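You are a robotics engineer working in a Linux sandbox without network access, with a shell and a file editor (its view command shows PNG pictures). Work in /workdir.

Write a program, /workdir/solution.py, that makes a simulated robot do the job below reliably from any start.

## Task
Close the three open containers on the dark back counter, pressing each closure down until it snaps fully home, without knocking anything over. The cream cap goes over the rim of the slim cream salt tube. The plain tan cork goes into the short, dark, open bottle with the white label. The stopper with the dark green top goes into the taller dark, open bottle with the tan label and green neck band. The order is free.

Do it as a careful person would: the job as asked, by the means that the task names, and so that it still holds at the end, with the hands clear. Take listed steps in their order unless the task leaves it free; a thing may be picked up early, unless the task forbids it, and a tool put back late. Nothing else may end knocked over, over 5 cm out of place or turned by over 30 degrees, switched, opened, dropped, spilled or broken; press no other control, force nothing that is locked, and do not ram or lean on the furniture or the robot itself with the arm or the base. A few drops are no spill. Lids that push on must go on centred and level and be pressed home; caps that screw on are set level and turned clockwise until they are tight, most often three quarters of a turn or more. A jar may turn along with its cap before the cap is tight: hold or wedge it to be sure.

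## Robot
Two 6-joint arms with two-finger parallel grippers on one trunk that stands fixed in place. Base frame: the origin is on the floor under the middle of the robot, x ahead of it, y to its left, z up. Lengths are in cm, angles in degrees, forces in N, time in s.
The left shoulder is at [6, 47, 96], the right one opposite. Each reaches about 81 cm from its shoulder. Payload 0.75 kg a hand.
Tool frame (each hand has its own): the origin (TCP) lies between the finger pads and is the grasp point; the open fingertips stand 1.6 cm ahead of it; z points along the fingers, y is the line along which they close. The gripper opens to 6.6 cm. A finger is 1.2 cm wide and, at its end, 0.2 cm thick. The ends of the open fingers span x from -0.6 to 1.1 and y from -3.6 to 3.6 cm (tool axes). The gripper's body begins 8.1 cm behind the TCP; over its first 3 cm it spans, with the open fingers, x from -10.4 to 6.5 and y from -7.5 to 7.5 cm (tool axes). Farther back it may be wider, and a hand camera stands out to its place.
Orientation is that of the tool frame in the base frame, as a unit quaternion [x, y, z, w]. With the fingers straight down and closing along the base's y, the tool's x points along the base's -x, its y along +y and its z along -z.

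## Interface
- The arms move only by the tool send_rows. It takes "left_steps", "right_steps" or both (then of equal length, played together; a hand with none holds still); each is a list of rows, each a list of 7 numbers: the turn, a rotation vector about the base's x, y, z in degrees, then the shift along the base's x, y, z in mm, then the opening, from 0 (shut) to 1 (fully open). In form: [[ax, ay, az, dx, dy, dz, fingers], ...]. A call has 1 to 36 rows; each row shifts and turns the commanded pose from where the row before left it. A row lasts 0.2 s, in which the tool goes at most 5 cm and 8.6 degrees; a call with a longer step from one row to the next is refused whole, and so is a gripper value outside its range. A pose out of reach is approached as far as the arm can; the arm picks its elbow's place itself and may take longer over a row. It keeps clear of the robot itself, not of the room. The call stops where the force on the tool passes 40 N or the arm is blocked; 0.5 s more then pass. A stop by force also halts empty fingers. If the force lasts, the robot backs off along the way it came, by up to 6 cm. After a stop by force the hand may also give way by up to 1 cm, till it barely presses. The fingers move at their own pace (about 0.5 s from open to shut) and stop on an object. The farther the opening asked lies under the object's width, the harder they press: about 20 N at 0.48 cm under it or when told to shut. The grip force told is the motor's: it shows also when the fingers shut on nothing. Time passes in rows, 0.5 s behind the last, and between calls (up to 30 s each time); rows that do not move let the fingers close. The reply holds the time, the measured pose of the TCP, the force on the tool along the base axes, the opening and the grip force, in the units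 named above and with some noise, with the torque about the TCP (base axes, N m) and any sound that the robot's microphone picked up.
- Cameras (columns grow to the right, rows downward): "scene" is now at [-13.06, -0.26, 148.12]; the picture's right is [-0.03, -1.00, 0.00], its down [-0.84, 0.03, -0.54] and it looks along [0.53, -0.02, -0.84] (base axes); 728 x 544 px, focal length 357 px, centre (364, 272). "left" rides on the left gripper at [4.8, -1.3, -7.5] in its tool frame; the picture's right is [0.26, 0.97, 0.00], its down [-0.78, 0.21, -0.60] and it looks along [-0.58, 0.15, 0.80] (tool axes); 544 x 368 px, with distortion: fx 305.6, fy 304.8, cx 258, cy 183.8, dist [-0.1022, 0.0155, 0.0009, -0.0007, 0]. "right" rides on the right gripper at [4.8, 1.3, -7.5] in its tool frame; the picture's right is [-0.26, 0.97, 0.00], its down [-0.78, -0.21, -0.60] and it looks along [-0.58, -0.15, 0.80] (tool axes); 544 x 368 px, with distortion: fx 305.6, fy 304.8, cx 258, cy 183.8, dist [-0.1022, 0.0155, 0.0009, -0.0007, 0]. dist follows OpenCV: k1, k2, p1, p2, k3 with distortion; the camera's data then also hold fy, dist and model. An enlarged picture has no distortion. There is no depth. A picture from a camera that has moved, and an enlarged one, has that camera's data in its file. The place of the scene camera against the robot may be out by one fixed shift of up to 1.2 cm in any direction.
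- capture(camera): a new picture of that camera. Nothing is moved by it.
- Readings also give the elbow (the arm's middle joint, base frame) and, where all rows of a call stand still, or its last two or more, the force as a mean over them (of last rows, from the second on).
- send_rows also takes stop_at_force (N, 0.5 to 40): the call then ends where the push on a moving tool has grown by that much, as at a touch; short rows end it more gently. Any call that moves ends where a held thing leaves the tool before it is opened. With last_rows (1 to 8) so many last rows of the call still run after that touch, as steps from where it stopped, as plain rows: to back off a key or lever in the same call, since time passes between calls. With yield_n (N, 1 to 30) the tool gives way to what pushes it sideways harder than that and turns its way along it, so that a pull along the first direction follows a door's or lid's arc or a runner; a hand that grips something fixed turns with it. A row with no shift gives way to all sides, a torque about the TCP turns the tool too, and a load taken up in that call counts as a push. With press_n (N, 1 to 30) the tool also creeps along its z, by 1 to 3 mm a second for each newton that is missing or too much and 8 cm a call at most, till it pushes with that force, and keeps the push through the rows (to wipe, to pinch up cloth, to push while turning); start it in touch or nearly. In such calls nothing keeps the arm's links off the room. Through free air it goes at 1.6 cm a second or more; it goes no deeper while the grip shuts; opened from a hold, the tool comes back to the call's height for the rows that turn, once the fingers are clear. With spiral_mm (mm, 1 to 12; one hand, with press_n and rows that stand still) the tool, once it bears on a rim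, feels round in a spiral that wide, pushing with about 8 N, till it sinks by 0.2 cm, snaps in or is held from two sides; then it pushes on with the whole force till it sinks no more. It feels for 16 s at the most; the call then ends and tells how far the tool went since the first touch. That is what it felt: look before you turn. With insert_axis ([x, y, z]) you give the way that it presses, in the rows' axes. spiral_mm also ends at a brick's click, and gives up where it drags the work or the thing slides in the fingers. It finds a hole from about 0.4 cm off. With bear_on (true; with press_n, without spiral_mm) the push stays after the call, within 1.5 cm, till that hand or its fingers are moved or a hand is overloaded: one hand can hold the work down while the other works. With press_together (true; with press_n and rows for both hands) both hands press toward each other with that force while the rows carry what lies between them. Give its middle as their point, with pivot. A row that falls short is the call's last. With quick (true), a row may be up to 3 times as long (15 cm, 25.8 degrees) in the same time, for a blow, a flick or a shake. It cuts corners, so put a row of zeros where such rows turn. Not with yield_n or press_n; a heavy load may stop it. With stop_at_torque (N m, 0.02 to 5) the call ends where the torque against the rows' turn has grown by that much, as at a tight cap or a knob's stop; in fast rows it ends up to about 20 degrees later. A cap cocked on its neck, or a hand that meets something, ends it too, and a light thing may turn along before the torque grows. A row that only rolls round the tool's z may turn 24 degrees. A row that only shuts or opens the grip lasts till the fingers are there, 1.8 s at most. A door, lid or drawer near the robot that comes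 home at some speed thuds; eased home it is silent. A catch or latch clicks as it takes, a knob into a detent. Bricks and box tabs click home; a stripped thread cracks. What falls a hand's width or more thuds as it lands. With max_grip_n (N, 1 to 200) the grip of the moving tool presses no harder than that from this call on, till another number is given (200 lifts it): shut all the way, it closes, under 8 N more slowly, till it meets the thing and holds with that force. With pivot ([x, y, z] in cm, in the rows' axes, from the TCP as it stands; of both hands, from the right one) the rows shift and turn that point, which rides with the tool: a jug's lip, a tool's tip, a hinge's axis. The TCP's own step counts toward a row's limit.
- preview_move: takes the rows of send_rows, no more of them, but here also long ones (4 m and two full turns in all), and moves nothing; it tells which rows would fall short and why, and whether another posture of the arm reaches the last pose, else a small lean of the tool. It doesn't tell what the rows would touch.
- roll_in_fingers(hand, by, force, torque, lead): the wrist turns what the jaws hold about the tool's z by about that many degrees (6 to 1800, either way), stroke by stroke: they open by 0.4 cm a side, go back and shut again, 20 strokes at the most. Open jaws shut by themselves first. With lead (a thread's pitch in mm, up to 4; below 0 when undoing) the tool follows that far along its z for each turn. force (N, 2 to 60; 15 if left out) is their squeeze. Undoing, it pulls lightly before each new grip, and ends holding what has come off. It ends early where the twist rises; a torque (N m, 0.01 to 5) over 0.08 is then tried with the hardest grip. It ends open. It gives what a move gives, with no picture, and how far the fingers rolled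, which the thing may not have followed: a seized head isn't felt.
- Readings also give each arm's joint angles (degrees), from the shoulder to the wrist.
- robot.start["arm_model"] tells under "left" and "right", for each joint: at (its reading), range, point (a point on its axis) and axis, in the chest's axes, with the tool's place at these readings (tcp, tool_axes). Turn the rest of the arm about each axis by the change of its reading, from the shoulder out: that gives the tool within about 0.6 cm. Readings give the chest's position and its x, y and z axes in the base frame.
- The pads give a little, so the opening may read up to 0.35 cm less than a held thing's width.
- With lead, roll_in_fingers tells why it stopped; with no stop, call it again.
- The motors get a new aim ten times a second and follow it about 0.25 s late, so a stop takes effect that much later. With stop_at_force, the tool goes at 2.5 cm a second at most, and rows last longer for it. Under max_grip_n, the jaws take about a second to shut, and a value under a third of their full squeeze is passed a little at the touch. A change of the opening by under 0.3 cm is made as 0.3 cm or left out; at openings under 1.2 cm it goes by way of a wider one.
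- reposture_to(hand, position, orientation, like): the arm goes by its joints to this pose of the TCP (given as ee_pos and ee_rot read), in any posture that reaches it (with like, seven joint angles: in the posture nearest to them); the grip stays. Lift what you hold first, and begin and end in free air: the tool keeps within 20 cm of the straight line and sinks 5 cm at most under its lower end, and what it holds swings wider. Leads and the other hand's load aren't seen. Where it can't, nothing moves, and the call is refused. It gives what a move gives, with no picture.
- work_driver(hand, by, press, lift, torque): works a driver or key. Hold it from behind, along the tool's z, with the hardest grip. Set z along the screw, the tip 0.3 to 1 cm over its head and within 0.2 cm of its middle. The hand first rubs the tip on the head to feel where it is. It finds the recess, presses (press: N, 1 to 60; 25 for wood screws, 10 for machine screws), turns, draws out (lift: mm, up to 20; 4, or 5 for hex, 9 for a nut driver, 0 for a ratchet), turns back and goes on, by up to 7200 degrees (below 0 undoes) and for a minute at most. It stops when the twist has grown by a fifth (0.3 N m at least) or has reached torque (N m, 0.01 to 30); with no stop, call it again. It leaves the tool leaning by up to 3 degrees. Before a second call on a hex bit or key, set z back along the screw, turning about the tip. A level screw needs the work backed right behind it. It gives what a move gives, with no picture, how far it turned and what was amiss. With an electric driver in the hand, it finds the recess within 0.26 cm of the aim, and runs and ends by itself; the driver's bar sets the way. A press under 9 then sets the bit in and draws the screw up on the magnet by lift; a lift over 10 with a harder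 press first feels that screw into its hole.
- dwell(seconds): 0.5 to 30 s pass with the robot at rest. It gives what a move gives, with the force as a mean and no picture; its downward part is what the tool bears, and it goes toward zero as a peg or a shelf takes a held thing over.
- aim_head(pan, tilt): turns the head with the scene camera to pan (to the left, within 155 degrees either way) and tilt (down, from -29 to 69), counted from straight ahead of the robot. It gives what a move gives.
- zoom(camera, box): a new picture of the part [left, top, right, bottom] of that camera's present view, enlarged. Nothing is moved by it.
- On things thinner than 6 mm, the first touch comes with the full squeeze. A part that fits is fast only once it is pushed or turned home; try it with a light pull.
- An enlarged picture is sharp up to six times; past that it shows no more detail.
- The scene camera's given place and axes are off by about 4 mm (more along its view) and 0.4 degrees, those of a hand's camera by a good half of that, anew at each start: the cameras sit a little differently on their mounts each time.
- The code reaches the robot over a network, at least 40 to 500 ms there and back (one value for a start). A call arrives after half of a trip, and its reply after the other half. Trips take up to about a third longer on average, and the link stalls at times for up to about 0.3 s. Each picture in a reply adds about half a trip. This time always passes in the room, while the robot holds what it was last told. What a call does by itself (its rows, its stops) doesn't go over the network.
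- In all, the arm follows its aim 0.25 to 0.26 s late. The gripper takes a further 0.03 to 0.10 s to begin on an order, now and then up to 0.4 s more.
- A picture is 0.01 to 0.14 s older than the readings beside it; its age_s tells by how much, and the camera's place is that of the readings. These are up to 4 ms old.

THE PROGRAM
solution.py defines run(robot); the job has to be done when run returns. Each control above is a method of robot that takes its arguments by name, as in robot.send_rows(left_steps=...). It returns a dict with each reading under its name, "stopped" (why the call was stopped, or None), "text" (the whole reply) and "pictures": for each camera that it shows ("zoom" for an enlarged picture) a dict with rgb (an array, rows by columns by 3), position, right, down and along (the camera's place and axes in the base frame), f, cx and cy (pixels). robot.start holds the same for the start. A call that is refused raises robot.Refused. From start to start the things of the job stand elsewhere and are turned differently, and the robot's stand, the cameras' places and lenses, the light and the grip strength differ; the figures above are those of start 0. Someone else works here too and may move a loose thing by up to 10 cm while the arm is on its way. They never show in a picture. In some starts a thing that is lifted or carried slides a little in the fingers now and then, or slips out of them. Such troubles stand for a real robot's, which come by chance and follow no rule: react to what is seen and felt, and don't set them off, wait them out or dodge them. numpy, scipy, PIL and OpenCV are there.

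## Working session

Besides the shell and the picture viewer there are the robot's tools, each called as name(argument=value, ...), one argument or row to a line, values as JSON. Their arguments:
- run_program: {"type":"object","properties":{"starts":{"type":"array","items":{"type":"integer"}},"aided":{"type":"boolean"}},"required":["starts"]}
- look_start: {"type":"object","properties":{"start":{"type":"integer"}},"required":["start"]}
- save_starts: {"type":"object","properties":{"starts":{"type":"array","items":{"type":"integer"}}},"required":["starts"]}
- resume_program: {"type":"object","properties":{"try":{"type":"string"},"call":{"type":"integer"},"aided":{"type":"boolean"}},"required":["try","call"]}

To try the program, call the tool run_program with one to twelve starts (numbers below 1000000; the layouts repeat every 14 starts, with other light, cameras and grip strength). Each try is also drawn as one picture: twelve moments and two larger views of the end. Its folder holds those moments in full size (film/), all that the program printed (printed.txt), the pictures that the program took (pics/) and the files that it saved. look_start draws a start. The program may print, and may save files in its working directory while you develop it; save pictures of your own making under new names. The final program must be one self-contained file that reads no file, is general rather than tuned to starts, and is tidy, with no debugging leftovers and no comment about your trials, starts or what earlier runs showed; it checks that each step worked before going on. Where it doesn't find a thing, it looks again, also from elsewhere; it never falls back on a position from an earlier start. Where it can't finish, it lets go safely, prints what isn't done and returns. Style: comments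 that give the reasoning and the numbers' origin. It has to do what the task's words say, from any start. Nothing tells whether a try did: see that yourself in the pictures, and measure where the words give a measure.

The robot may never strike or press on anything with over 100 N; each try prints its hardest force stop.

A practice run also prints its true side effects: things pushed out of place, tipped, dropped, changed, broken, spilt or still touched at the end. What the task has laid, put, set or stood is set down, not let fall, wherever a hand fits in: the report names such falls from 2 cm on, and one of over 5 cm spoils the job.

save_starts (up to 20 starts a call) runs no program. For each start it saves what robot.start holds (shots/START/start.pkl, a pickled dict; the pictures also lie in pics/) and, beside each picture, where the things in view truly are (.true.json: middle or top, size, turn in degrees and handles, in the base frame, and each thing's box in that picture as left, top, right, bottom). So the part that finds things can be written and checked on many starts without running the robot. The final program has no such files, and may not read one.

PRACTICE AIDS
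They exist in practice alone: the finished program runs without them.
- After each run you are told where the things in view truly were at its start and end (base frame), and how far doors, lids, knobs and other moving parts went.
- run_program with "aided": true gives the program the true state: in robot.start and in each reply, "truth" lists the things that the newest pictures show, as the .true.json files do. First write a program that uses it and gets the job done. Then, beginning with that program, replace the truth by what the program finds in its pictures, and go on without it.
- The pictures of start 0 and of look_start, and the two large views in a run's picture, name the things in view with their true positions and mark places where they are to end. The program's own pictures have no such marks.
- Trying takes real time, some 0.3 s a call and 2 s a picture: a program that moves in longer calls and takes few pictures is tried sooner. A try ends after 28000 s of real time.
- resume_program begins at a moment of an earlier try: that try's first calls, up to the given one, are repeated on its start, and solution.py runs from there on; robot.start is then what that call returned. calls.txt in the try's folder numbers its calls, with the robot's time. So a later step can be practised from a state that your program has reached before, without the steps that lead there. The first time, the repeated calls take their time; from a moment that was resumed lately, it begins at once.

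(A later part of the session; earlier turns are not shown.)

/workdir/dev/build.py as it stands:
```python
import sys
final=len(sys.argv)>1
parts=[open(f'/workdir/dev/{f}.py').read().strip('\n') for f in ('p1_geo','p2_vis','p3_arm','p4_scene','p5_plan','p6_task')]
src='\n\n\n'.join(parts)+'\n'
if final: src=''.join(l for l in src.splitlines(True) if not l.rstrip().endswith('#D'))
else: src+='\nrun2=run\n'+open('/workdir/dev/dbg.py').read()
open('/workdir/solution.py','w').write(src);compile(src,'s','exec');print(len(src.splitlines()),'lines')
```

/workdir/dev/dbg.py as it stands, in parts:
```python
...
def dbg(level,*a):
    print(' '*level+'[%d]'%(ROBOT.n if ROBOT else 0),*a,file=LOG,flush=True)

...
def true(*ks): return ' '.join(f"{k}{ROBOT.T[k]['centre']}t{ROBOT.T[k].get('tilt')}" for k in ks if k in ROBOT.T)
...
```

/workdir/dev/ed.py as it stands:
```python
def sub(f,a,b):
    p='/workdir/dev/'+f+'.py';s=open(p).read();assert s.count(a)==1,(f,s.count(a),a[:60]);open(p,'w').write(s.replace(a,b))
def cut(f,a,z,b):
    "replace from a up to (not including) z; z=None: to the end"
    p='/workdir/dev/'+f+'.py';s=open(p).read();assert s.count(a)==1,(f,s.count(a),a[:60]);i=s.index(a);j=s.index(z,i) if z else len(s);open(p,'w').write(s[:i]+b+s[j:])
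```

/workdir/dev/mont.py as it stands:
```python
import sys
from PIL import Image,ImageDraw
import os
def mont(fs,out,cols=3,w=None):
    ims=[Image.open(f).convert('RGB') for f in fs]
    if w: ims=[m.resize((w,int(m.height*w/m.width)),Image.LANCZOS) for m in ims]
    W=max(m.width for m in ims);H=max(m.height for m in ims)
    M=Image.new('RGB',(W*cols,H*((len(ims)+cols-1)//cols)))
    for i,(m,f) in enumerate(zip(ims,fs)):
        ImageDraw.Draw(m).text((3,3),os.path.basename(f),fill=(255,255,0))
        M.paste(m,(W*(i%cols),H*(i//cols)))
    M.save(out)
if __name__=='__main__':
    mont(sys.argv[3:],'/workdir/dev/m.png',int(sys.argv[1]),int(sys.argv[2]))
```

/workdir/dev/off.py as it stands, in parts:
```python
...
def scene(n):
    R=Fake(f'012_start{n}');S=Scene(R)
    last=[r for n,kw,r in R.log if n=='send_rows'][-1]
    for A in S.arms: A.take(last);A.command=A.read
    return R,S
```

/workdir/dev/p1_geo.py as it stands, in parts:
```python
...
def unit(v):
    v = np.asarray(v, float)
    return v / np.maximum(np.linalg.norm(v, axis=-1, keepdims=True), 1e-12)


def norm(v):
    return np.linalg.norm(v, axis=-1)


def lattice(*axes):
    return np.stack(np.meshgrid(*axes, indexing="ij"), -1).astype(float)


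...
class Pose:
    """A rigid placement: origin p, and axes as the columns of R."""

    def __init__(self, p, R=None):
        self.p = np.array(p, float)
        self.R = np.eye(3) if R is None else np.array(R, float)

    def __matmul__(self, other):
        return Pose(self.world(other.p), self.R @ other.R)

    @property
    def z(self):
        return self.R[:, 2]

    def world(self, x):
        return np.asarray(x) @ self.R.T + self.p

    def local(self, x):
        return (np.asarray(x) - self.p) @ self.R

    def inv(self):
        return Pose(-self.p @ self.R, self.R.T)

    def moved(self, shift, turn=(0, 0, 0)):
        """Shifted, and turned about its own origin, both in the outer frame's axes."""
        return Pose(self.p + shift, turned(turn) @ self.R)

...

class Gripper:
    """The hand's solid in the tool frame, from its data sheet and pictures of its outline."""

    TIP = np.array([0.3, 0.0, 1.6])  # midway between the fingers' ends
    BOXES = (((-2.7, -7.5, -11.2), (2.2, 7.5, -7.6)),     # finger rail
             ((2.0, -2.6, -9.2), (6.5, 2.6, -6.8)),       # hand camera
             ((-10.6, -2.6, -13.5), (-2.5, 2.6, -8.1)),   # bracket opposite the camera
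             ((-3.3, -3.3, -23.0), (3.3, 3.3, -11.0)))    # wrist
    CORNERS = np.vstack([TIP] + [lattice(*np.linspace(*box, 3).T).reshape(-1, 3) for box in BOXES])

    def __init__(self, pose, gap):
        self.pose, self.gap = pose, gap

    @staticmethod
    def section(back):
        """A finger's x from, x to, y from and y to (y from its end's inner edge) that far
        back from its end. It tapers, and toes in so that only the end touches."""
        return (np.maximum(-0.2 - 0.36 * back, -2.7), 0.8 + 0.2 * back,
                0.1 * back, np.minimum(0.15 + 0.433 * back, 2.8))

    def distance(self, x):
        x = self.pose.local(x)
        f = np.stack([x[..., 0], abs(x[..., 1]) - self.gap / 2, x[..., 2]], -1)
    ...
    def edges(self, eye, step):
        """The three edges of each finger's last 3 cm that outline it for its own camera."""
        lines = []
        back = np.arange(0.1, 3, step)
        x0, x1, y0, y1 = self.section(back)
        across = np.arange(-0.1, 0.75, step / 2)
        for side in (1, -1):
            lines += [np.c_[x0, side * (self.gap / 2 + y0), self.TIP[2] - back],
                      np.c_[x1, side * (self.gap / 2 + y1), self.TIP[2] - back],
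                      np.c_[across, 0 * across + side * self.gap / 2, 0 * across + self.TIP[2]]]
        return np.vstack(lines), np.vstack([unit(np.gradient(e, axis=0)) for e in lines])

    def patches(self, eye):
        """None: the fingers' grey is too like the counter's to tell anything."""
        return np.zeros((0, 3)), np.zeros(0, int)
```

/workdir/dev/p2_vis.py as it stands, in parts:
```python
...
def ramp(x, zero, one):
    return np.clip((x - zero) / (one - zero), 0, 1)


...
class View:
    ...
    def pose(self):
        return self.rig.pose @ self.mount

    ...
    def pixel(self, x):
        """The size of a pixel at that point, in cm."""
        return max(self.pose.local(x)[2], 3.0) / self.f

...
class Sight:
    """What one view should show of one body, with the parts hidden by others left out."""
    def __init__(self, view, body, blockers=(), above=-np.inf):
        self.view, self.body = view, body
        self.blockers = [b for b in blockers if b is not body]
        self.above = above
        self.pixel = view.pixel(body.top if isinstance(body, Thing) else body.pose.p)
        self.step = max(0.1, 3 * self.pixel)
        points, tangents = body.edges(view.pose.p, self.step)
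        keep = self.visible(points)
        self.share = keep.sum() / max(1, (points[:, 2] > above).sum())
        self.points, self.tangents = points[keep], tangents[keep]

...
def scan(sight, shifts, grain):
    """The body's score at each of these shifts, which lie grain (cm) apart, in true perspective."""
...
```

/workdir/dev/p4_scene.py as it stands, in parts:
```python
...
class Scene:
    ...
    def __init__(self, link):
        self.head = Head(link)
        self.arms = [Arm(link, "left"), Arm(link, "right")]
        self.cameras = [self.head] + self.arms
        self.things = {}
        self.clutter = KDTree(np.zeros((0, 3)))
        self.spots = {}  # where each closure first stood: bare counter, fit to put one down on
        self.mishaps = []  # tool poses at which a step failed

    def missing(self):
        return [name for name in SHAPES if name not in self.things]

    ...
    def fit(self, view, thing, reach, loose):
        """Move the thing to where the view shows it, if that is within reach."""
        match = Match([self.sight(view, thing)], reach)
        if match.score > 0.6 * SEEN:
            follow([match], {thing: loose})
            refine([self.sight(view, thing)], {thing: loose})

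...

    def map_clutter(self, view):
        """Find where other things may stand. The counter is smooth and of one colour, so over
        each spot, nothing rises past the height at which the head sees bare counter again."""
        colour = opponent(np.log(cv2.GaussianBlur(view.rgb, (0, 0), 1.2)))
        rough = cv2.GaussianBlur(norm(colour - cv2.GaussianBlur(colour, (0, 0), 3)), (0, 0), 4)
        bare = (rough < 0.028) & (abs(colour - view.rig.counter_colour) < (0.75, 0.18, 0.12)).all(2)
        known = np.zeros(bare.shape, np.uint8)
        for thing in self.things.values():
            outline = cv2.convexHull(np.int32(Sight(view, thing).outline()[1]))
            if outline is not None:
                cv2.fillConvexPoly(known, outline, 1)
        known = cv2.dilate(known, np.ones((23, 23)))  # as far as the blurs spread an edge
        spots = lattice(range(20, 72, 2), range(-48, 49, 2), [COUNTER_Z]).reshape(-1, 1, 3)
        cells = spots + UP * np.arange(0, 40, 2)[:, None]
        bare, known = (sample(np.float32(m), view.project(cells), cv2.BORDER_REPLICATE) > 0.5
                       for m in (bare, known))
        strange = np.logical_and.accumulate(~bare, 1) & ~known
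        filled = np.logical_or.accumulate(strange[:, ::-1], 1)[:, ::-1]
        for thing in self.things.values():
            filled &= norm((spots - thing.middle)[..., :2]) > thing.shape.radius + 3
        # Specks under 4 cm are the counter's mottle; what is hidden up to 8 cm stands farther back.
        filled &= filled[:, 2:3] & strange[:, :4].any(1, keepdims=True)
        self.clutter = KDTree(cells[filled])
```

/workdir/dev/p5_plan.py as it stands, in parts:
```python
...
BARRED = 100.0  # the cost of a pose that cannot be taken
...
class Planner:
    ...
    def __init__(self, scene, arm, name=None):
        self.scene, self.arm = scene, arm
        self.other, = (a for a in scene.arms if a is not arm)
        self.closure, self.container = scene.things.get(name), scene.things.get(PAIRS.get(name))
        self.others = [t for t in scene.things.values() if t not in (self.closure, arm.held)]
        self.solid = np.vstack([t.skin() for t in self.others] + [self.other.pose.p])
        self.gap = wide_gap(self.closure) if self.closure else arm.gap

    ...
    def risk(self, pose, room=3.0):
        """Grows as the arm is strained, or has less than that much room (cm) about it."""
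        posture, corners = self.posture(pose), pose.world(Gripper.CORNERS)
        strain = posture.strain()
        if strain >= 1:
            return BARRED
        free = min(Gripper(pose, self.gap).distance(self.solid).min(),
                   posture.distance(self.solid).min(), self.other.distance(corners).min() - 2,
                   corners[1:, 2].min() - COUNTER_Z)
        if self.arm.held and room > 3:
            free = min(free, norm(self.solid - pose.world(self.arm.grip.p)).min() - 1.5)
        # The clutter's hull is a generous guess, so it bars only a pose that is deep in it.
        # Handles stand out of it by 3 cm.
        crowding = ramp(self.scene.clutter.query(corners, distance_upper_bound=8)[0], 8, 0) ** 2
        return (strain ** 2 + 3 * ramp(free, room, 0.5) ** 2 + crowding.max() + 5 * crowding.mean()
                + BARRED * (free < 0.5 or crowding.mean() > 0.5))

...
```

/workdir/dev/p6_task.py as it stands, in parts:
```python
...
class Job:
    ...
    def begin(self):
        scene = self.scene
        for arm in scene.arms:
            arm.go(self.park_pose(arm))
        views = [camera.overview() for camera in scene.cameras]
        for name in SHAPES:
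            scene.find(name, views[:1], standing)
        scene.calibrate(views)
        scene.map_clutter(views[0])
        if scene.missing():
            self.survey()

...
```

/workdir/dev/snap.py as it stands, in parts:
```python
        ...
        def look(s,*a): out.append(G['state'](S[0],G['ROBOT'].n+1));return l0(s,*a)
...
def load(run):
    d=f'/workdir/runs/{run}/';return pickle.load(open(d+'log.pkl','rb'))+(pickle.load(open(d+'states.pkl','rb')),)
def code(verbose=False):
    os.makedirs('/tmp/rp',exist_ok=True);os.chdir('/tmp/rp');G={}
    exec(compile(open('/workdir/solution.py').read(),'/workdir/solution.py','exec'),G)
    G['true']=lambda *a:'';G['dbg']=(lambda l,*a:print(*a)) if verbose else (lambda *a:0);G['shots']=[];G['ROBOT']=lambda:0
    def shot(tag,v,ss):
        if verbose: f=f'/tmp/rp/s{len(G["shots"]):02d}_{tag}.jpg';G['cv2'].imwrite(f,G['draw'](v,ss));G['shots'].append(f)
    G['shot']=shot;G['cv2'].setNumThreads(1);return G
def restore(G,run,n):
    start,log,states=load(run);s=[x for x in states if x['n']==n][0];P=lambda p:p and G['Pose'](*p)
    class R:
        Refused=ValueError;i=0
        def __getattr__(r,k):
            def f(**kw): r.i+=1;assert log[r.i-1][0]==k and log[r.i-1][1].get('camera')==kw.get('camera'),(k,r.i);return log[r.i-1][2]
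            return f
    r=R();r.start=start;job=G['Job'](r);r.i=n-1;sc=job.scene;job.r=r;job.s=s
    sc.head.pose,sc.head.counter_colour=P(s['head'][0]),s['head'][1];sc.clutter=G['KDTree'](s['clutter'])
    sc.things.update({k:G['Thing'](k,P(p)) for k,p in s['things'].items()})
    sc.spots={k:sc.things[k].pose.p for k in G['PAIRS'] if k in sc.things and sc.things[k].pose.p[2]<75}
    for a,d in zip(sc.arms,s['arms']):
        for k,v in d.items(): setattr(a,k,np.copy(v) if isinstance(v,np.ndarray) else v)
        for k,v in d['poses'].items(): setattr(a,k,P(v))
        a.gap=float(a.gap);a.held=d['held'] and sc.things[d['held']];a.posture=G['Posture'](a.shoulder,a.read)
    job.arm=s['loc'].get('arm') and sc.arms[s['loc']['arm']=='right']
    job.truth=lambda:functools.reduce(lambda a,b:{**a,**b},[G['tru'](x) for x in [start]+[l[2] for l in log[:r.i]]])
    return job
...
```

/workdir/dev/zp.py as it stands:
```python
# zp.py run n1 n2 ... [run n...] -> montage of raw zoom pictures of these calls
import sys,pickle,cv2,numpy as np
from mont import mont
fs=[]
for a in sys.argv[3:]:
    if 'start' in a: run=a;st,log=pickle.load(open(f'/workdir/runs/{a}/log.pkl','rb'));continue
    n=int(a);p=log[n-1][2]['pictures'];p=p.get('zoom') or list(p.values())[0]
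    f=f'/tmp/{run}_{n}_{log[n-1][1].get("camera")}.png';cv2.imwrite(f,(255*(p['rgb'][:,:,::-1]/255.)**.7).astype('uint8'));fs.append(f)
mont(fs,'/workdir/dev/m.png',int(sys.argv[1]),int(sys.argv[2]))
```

View /workdir/dev/m.png

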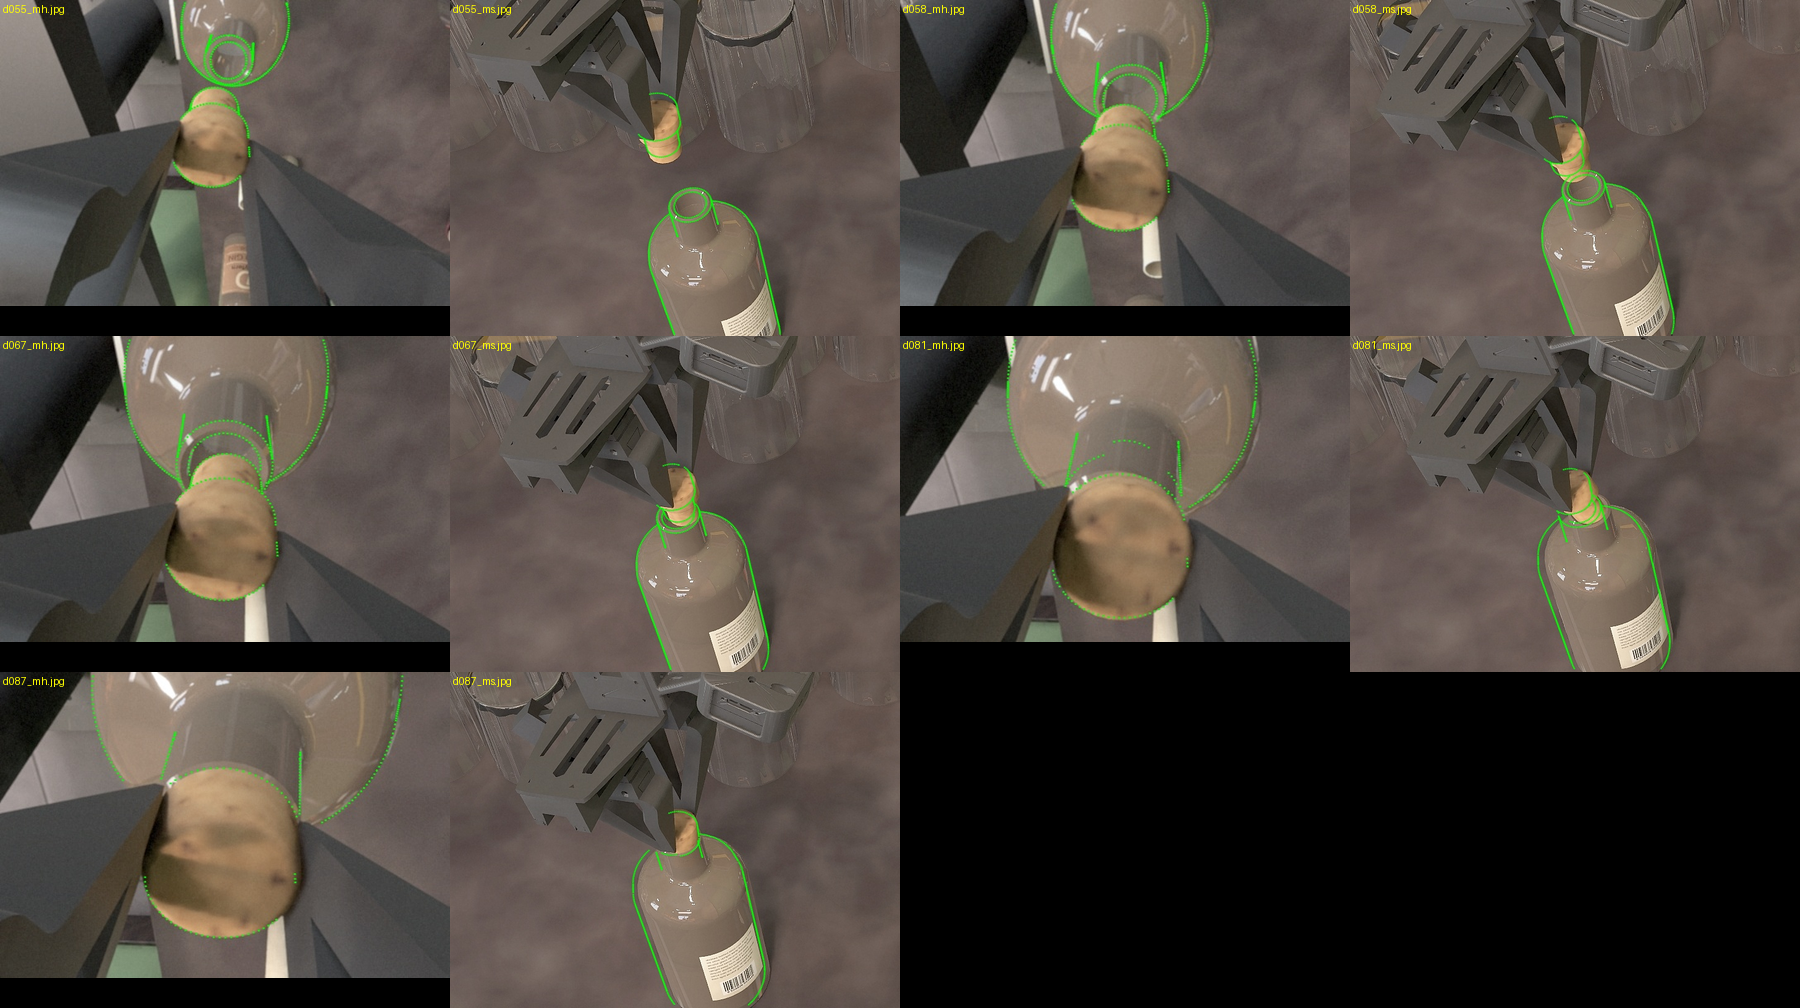

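```bash
cd /workdir/dev; python3 zp.py 2 700 018_start3 168 249 && ls ../runs/018_start3/film | tr '\n' ' ' && python3 mont.py 3 620 /tmp/018_start3_168_scene.png /tmp/018_start3_249_scene.png $(ls ../runs/018_start3/film/* | sed -n 4p)
```

```text
00_0s.png 01_35s.png 02_68s.png 03_89s.png 04_127s.png 05_184s.png 06_256s.png 07_352s.png 08_482s.png 09_563s.png 10_659s.png 11_763s.png 
```

View /workdir/dev/m.png

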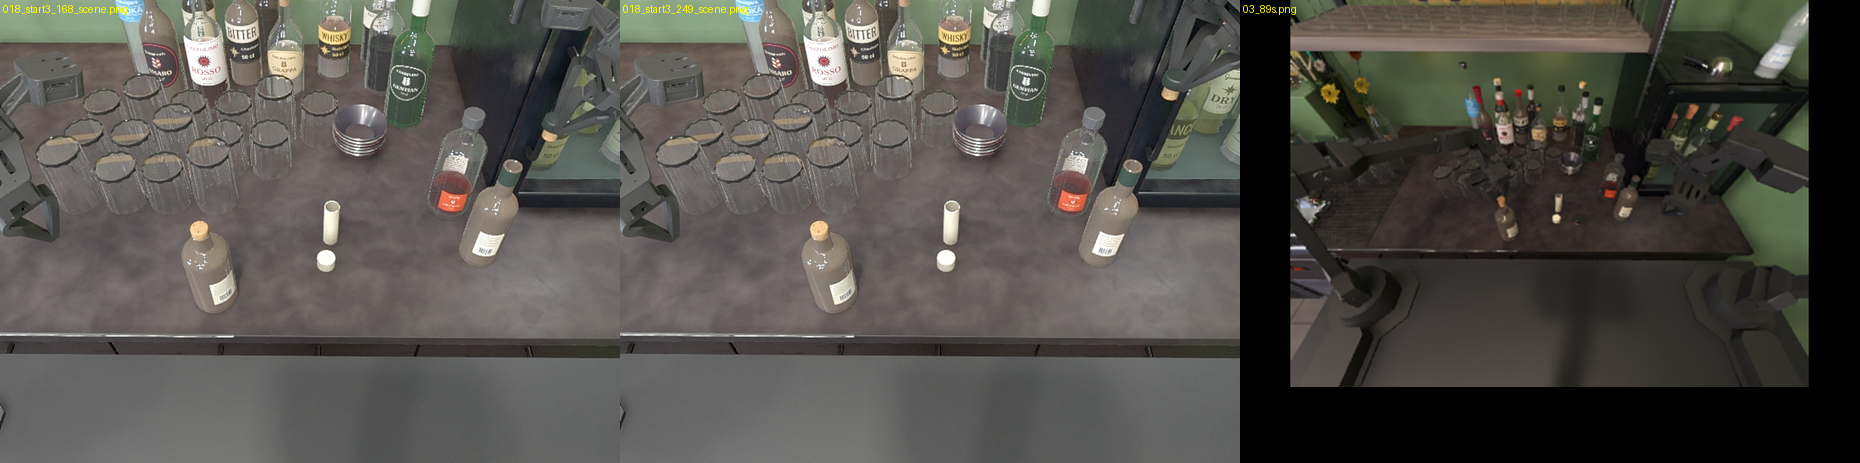

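```bash
cd /workdir; python3 - <<'E'
import json,glob,pickle,numpy as np,cv2
seen=set()
for s in (3,2,0):
  for f in glob.glob(f'shots/{s}/**/*scene*.true.json',recursive=True):
    T=json.load(open(f));T=T if isinstance(T,list) else T.get('things',T)
    cap=np.array([o for o in T if o['name']=='salt tube cap'][0]['centre'])*[1,1,0]
    for o in T:
        if o['name'] not in seen and any(k in o['name'] for k in('cooler','shelf','wall','syrup','rack','counter')):
            seen.add(o['name']);print(s,cap,{k:v for k,v in o.items() if k!='box'})
st,log=pickle.load(open('runs/018_start2/log.pkl','rb'));p=log[1][2]['pictures']['scene']
im=(255*(p['rgb'][:,:,::-1]/255.)**.55).astype('uint8')
st,log=pickle.load(open('runs/018_start10/log.pkl','rb'))
Z=[(i+1,l[2]['pictures']['zoom']) for i,l in enumerate(log) if l[0]=='zoom' and l[1]['camera']!='scene' and l[2]['pictures']['zoom']['f']<450]
def sc(q): d=np.array([41.2,-33.2,100])-q['position'];return d@q['along']/np.linalg.norm(d)
n,q=max(Z,key=lambda z:sc(z[1]));print(n,q['position'])
b=(255*(q['rgb'][::-1,::-1,::-1]/255.)**.55).astype('uint8')
a=cv2.resize(im[:330,400:],None,fx=2,fy=2,interpolation=cv2.INTER_CUBIC)
cv2.imwrite('dev/m.png',np.hstack([a,cv2.resize(b,(975,660))]))
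E
```

```text
3 [38. -2.  0.] {'name': 'syrup bottle cap', 'centre': [51.0, -24.0, 94.6], 'size': [3.1, 3.1, 1.9], 'yaw': -98.0, 'tilt': 0, 'foot_top_z': [93.6, 95.5]}
3 [38. -2.  0.] {'name': 'syrup bottle', 'centre': [51.0, -24.0, 84.6], 'size': [7.2, 7.2, 21.2], 'yaw': -98.0, 'tilt': 0, 'foot_top_z': [74.0, 95.2]}
3 [38. -2.  0.] {'name': 'wine cooler door', 'centre': [50.8, -50.1, 97.5], 'handles': [[46.2, -33.2, 99.2]], 'moves': 'turns', 'axis': [0.0, 0.0, 1.0], 'pivot': [50.0, -69.6, 0.0], 'now': 0.0, 'shut_open': [0.0, 88.0]}
155 [ 25.37  -8.45 108.07]
```

View /workdir/dev/m.png

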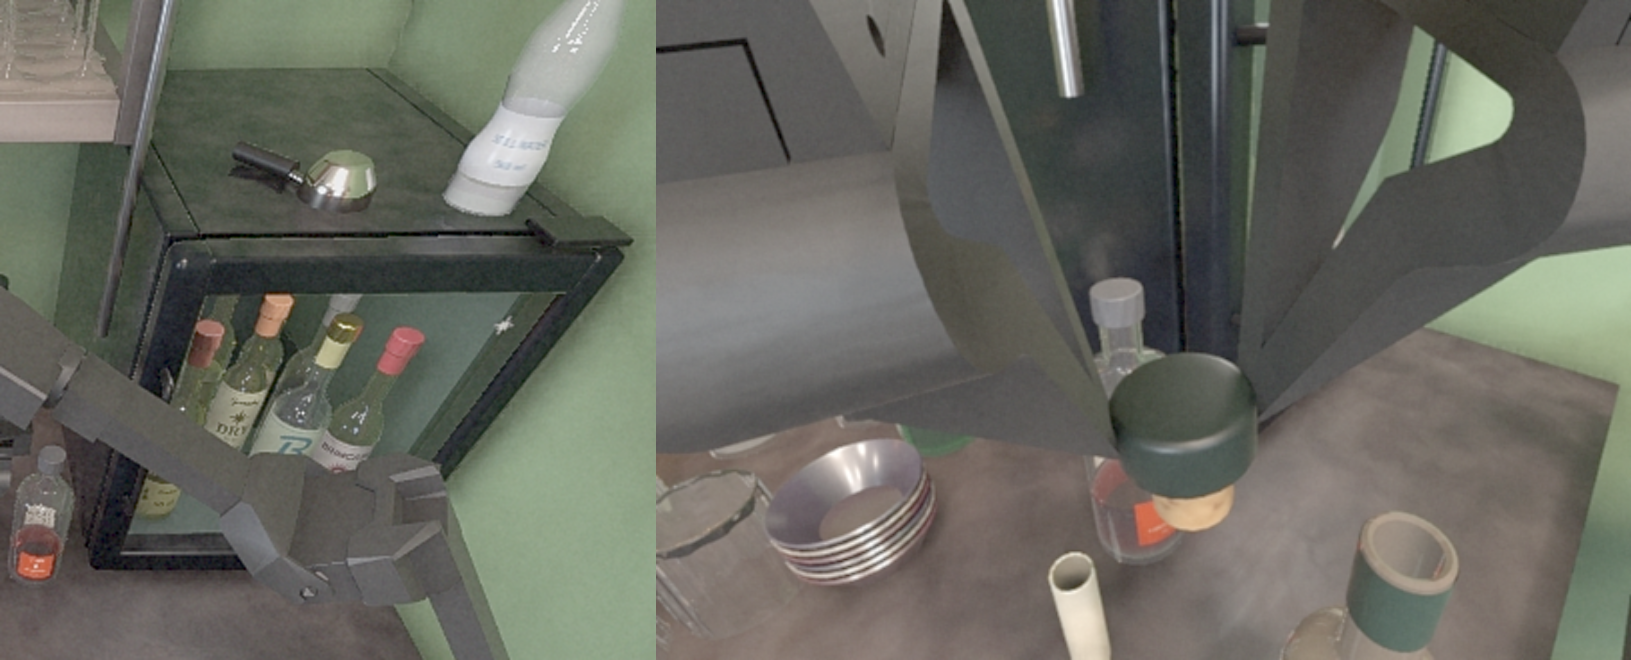

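```bash
cd /workdir; cat > dev/u6.py <<'E'
import pickle,numpy as np,cv2
np.set_printoptions(precision=1,suppress=True)
def ray(p,u,v,off): return np.array(p['position'])-off,np.array(p['along'])+(u-p['cx'])/p['f']*np.array(p['right'])+(v-p['cy'])/p['f']*np.array(p['down'])
def tri(*R):
    A=[np.eye(3)-np.outer(d,d)/(d@d) for o,d in R];return np.linalg.solve(sum(A),sum(a@o for a,(o,d) in zip(A,R)))
def on(r,k,c): return r[0]+r[1]*(c-r[0][k])/r[1][k]
p=pickle.load(open('runs/018_start2/log.pkl','rb'))[1][1][2]['pictures']['scene'];o=np.array([33,8,0])
q=pickle.load(open('runs/018_start10/log.pkl','rb'))[1][154][2]['pictures']['zoom']
H=lambda u,v:ray(p,400+u/2-.25,v/2-.25,o)
print('rod end',tri(H(104,335),ray(q,312,313,np.array([33,-2,0]))))
for n,uv in dict(bl=(92,568),b=(240,570),win_bl=(122,550),win_tl=(205,295),win_tr=(565,293),tl=(172,255),tr=(622,255),r=(450,475)).items(): print(n,on(H(*uv),0,11),on(H(*uv),0,12))
print('bl on counter',on(H(92,568),2,74),'top back',on(H(385,68),2,121),on(H(165,232),2,121))
print('shelf corner',[on(H(130,142),0,x) for x in(15,20,25)])
ims=[]
for s,c in((3,(38,-2)),(10,(33,-2)),(8,(38,8))):
    p=pickle.load(open(f'runs/018_start{s}/log.pkl','rb'))[1][1][2]['pictures']['scene'];g=cv2.GaussianBlur(p['rgb'][:130,380:410].astype(float),(0,0),1).mean(1);d=np.diff(g[:,0]-g[:,1]);v=d.argmin()+.5
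    print(s,v,[on(ray(p,395,v,np.array([*c,0])),0,x) for x in(15,20,25)])
E
python3 dev/u6.py
```

```text
rod end [ 23.7 -28.8 103.8]
bl [ 11.  -29.7  77.6] [ 12.  -30.1  76.3]
b [ 11.  -49.6  77.2] [ 12.  -50.3  75.9]
win_bl [ 11.  -32.9  81.4] [ 12.  -33.3  80.2]
win_tl [ 11.  -32.6 117. ] [ 12.  -33.  116.4]
win_tr [ 11.  -64.4 117.2] [ 12.  -65.4 116.6]
tl [ 11.  -28.6 120.7] [ 12.  -29.  120.2]
tr [ 11.  -66.8 120.7] [ 12.  -67.8 120.2]
r [ 11.  -67.3  94.8] [ 12.  -68.4  93.9]
bl on counter [ 13.8 -30.8  74. ] top back [ 60.1 -67.6 121. ] [ 14.5 -28.7 121. ]
shelf corner [array([ 15. , -24.1, 128. ]), array([ 20. , -25.5, 126.3]), array([ 25. , -26.8, 124.5])]
3 4.5 [array([ 15. ,  -2.8, 137.1]), array([ 20. ,  -3.1, 136.2]), array([ 25. ,  -3.5, 135.3])]
10 89.5 [array([ 15. ,  -3.5, 127.4]), array([ 20. ,  -4. , 125.6]), array([ 25. ,  -4.4, 123.7])]
8 78.5 [array([ 15. , -13.7, 126.6]), array([ 20. , -14.2, 124.8]), array([ 25. , -14.6, 123.1])]
```

```bash
cd /workdir/dev
python3 - <<'E'
from ed import *
open('p1_geo.py','a').write('''

class Cooler:
    """The wine cooler at the counter's right end; its origin lies on the floor under the left
    edge of its door. The measures come from pictures taken from several places."""

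    WINDOW = ((0, -3.7, 81.4), (0, -35.2, 81.4), (0, -35.2, 117), (0, -3.7, 117), (0, -3.7, 81.4))
    DOOR = ((0, 0, 77.4), (0, -38.2, 77.4), (0, -38.2, 120))
    # With 1 cm to spare for the error of the fit.
    BOXES = (((-1, -38, 78), (-1, 1, 122)),       # door
             ((-1, 1, 78), (19, 1, 122)),         # side
             ((-4.5, -3.5, 91), (-4.5, -1, 108)),  # handle
             ((10, 0, 123), (10, 70, 126)))       # edge of the shelf over the counter

    def __init__(self, pose):
        self.pose = pose

    @property
    def top(self):
        return self.pose.world(self.WINDOW[3])

    def skin(self):
        return self.pose.world(np.vstack([
            lattice(*[np.linspace(a, b, int((b - a) / 2.5) + 1) for a, b in zip(*box)]).reshape(-1, 3)
            for box in self.BOXES]))

    def edges(self, eye, step):
        ends = [*itertools.pairwise(self.WINDOW), *itertools.pairwise(self.DOOR)]
        return with_tangents([np.linspace(a, b, 30) for a, b in ends])

    def patches(self, eye):
        return NO_PATCHES
''')
sub('p1_geo','''        return np.vstack(lines), np.vstack([unit(np.gradient(e, axis=0)) for e in lines])''','''        return with_tangents(lines)''')
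sub('p1_geo','''        """None: the fingers' grey is too like the counter's to tell anything."""
        return np.zeros((0, 3)), np.zeros(0, int)''','''        return NO_PATCHES''')
sub('p1_geo','class Gripper:','''NO_PATCHES = np.zeros((0, 3)), np.zeros(0, int)  # for greys, which are too like the counter


def with_tangents(lines):
    return np.vstack(lines), np.vstack([unit(np.gradient(line, axis=0)) for line in lines])


class Gripper:''')
sub('p1_geo','''    @staticmethod
    def section(back):''','''    @property
    def top(self):
        return self.pose.p

    @staticmethod
    def section(back):''')
sub('p2_vis','view.pixel(body.top if isinstance(body, Thing) else body.pose.p)','view.pixel(body.top)')
sub('p4_scene','''    def map_clutter(''','''    def find_cooler(self):
        """Its door and handle are within the hand's sweep when a bottle stands at that end."""
        cooler = Cooler(Pose([50, -28, 0]))
        view = self.head.look(cooler.pose.world([0, -19, 99]), 40)
        shifts = lattice(np.arange(-15, 15, 0.3), np.arange(-18, 18, 0.3), [0]).reshape(-1, 3)
        scores = scan(Sight(view, cooler, self.arms), shifts, 0.4)
        cooler.pose = cooler.pose.moved(shifts[scores.argmax()])
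        dbg(0, 'cooler', cooler.pose.p, '%.3f %.3f' % (scores.max(), scores[norm(shifts - shifts[scores.argmax()]) > 2].max()), true('cap'))  #D
        self.fixtures = cooler.skin()

    def map_clutter(''')
sub('p4_scene','        self.spots = {}','        self.fixtures = np.zeros((0, 3))\n        self.spots = {}')
sub('p5_plan','+ [self.other.pose.p])','+ [scene.fixtures])')
sub('p6_task','''        scene.map_clutter(views[0])
        if scene.missing():''','''        scene.find_cooler()
        scene.map_clutter(views[0])
        if scene.missing():''')
sub('p5_plan','''        crowding = ramp(self.scene.clutter.query(corners, distance_upper_bound=8)[0], 8, 0) ** 2
        return (strain ** 2 + 3 * ramp(free, room, 0.5) ** 2 + crowding.max() + 5 * crowding.mean()
                + BARRED * (free < 0.5 or crowding.mean() > 0.5))''','''        crowding = ramp(self.scene.clutter.query(corners, distance_upper_bound=8)[0], 8, 0) ** 2
        return (strain ** 2 + 6 * ramp(free, room, 0.5) ** 2 + 4 * crowding.max() ** 2
                + 5 * crowding.mean() + BARRED * (free < 0.5 or crowding.mean() > 0.5))''')
sub('snap',"    for a,d in zip(sc.arms","    job.cap=np.array(CAP(run));sc.fixtures=G['Cooler'](G['Pose'](job.cap+[11,-29,0])).skin()\n    for a,d in zip(sc.arms")
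sub('snap',"def code(","""def CAP(run):
    import json
    T=json.load(open(glob.glob(f'/workdir/shots/{int(run.split("start")[1])%14}/**/*scene*.true.json',recursive=True)[0]));T=T if isinstance(T,list) else T.get('things',T)
    return [o for o in T if o['name']=='salt tube cap'][0]['centre'][:2]+[0]
def code(""")
E
python3 build.py; cat > u7.py <<'E'
from snap import *
G=code();L=[];G['dbg']=lambda l,*a:L.append(a)
for run in [d.split('/')[-1] for d in glob.glob('/workdir/runs/018*')]+['s_start%d'%i for i in range(20)]:
    if run[0]=='s': st=pickle.load(open(f'/workdir/shots/{run[7:]}/start.pkl','rb'));p=st['pictures']['scene']
    else: st,log,_=load(run);p=log[1][2]['pictures']['scene']
    class R:
        start=st;Refused=ValueError
        def __getattr__(s,k): return lambda **kw:dict(text='',pictures=dict(scene=p,zoom=p))
    j=G['Job'](R());j.scene.head.counter_colour=np.zeros(3);j.scene.find_cooler();print(run.replace('_start',':'),(L[-1][1]-CAP(run))[:2].round(1),L[-1][2],end=' | ')
E
python3 u7.py
```

```text
1763 lines
018:3 [  8.4 -27.5] 0.162 0.151 | 018:2 [ 21.8 -43.5] 0.160 0.151 | 018:4 [  9.  -27.4] 0.177 0.163 | 018:10 [  8.3 -26. ] 0.170 0.165 | 018:6 [  8.7 -28.4] 0.169 0.150 | 018:8 [  8.4 -26.7] 0.162 0.158 | s:0 [  8.5 -26.3] 0.178 0.157 | s:1 [  9. -28.] 0.163 0.147 | s:2 [ 17.6 -38.4] 0.159 0.148 | s:3 [  8.4 -27.5] 0.160 0.151 | s:4 [  9.  -27.4] 0.171 0.159 | s:5 [  8.4 -28.5] 0.151 0.139 | s:6 [  8.7 -28.7] 0.171 0.144 | s:7 [  8.7 -25.7] 0.173 0.154 | s:8 [  8.4 -26.4] 0.154 0.153 | s:9 [  7.3 -26.9] 0.162 0.142 | s:10 [  8.3 -26. ] 0.181 0.181 | s:11 [  7.8 -25. ] 0.171 0.162 | s:12 [  8.9 -26.6] 0.174 0.156 | s:13 [  7.4 -27.3] 0.187 0.182 | s:14 [  8.2 -27.2] 0.172 0.146 | s:15 [  7.5 -27.7] 0.165 0.158 | s:16 [  9.2 -27.9] 0.153 0.147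 | s:17 [  8.4 -26.3] 0.168 0.155 | s:18 [  8.7 -28. ] 0.179 0.155 | s:19 [  8.4 -25.8] 0.168 0.159 | 
```

```bash
cd /workdir/dev; cat > u8.py <<'E'
from snap import *
import cv2
X=float(sys.argv[1]);ims=[]
for i in (2,10,0,9):
    p=pickle.load(open(f'/workdir/shots/{i}/start.pkl','rb'))['pictures']['scene'];c=np.array(CAP(f'_start{i}'));print(c,end='')
    z,y=np.meshgrid(np.arange(126,68,-.125),np.arange(-22,-72,-.125),indexing='ij');w=np.dstack([0*y+X,y,z])+c-p['position']
    d=w@p['along'];im=cv2.remap(p['rgb'][:,:,::-1].copy(),np.float32(w@p['right']/d*p['f']+p['cx']),np.float32(w@p['down']/d*p['f']+p['cy']),cv2.INTER_CUBIC)
    im=np.uint8(np.clip(330*(im/255.)**.55,0,255))
    for t in range(70,126,5): cv2.putText(im,str(t),(0,(126-t)*8+4),0,.35,(0,255,255))
    for t in range(25,72,5):
        cv2.putText(im,str(t),((t-22)*8-7,460),0,.35,(0,255,255))
        for s in range(70,126,5): im[(126-s)*8,(t-22)*8]=(0,255,255)
    ims.append(im)
cv2.imwrite('/workdir/dev/m.png',np.hstack(ims))
E
python3 u8.py 11
```

```text
[33.  8.  0.][33. -2.  0.][43. -2.  0.][43. -2.  0.]
```

View /workdir/dev/m.png

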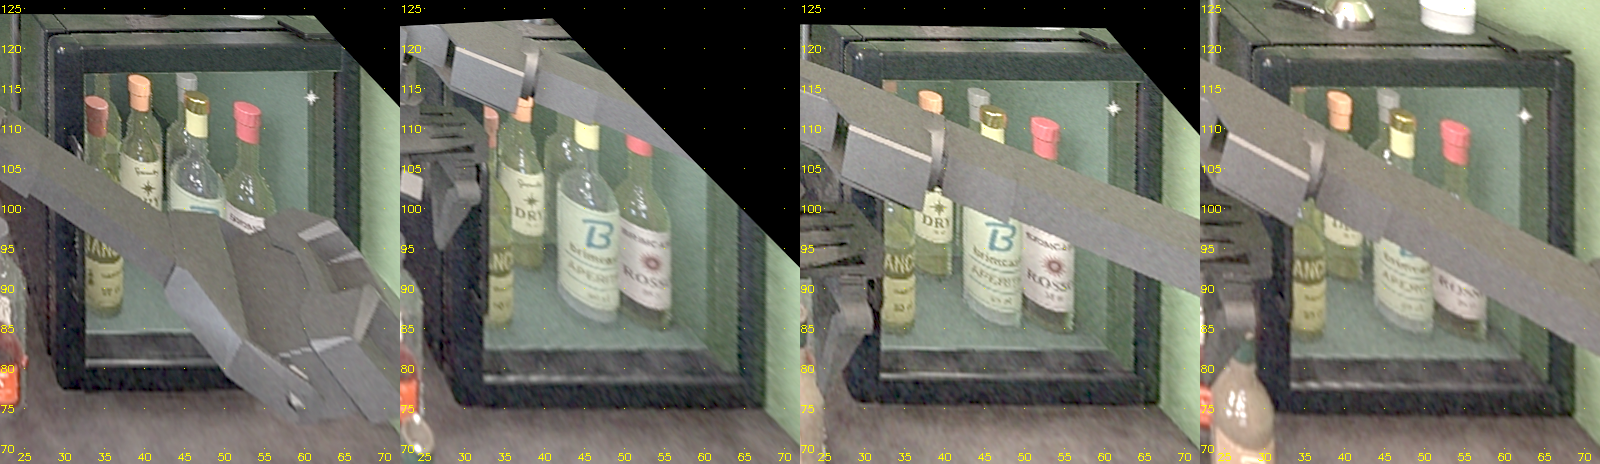

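```bash
cd /workdir; ls dev runs | head -120; wc -l dev/p*.py
```

```text
dev:
bak17
build.py
c1.py
c2.py
c3.py
cal.pkl
cal2.pkl
col.py
common.py
dbg.py
dv.py
e2.py
e3.py
e4.py
e5.py
e6.py
e7.py
e8.py
ed.py
f1.py
f2.py
g1.py
jl.py
lib0.py
m.png
m2.png
mont.py
off.py
p1_geo.py
p2_vis.py
p3_arm.py
p4_scene.py
p5_plan.py
p6_task.py
plot.py
q1.py
q2.py
q3.py
rep.py
replay.py
s1.py
sb.py
shots_013_start0.pkl
shots_016_start0.pkl
snap.py
st.pkl
st2.pkl
t1.py
t2.py
t3.py
t4.py
t5.py
tr.py
u1.pkl
u1.py
u2.pkl
u2.py
u3.py
u4.py
u5.py
u6.py
u7.py
u8.py
v0.py
x1.py
x2.py
xb.py
zp.py

runs:
002_start0
003_start0
004_start0
004_start14
005_start0
005_start14
006_start14
007_start0
008_start0
009_start0
010_start0
011_start0
012_start1
012_start10
012_start11
012_start12
012_start2
012_start3
012_start4
012_start5
012_start6
012_start7
012_start8
012_start9
013_start0
014_start0
015_start0
016_start0
017_start1
017_start10
017_start2
017_start3
017_start6
017_start8
018_start10
018_start2
018_start3
018_start4
018_start6
018_start8
  343 dev/p1_geo.py
  256 dev/p2_vis.py
  317 dev/p3_arm.py
  243 dev/p4_scene.py
  208 dev/p5_plan.py
  328 dev/p6_task.py
   11 dev/plot.py
 1706 total
```

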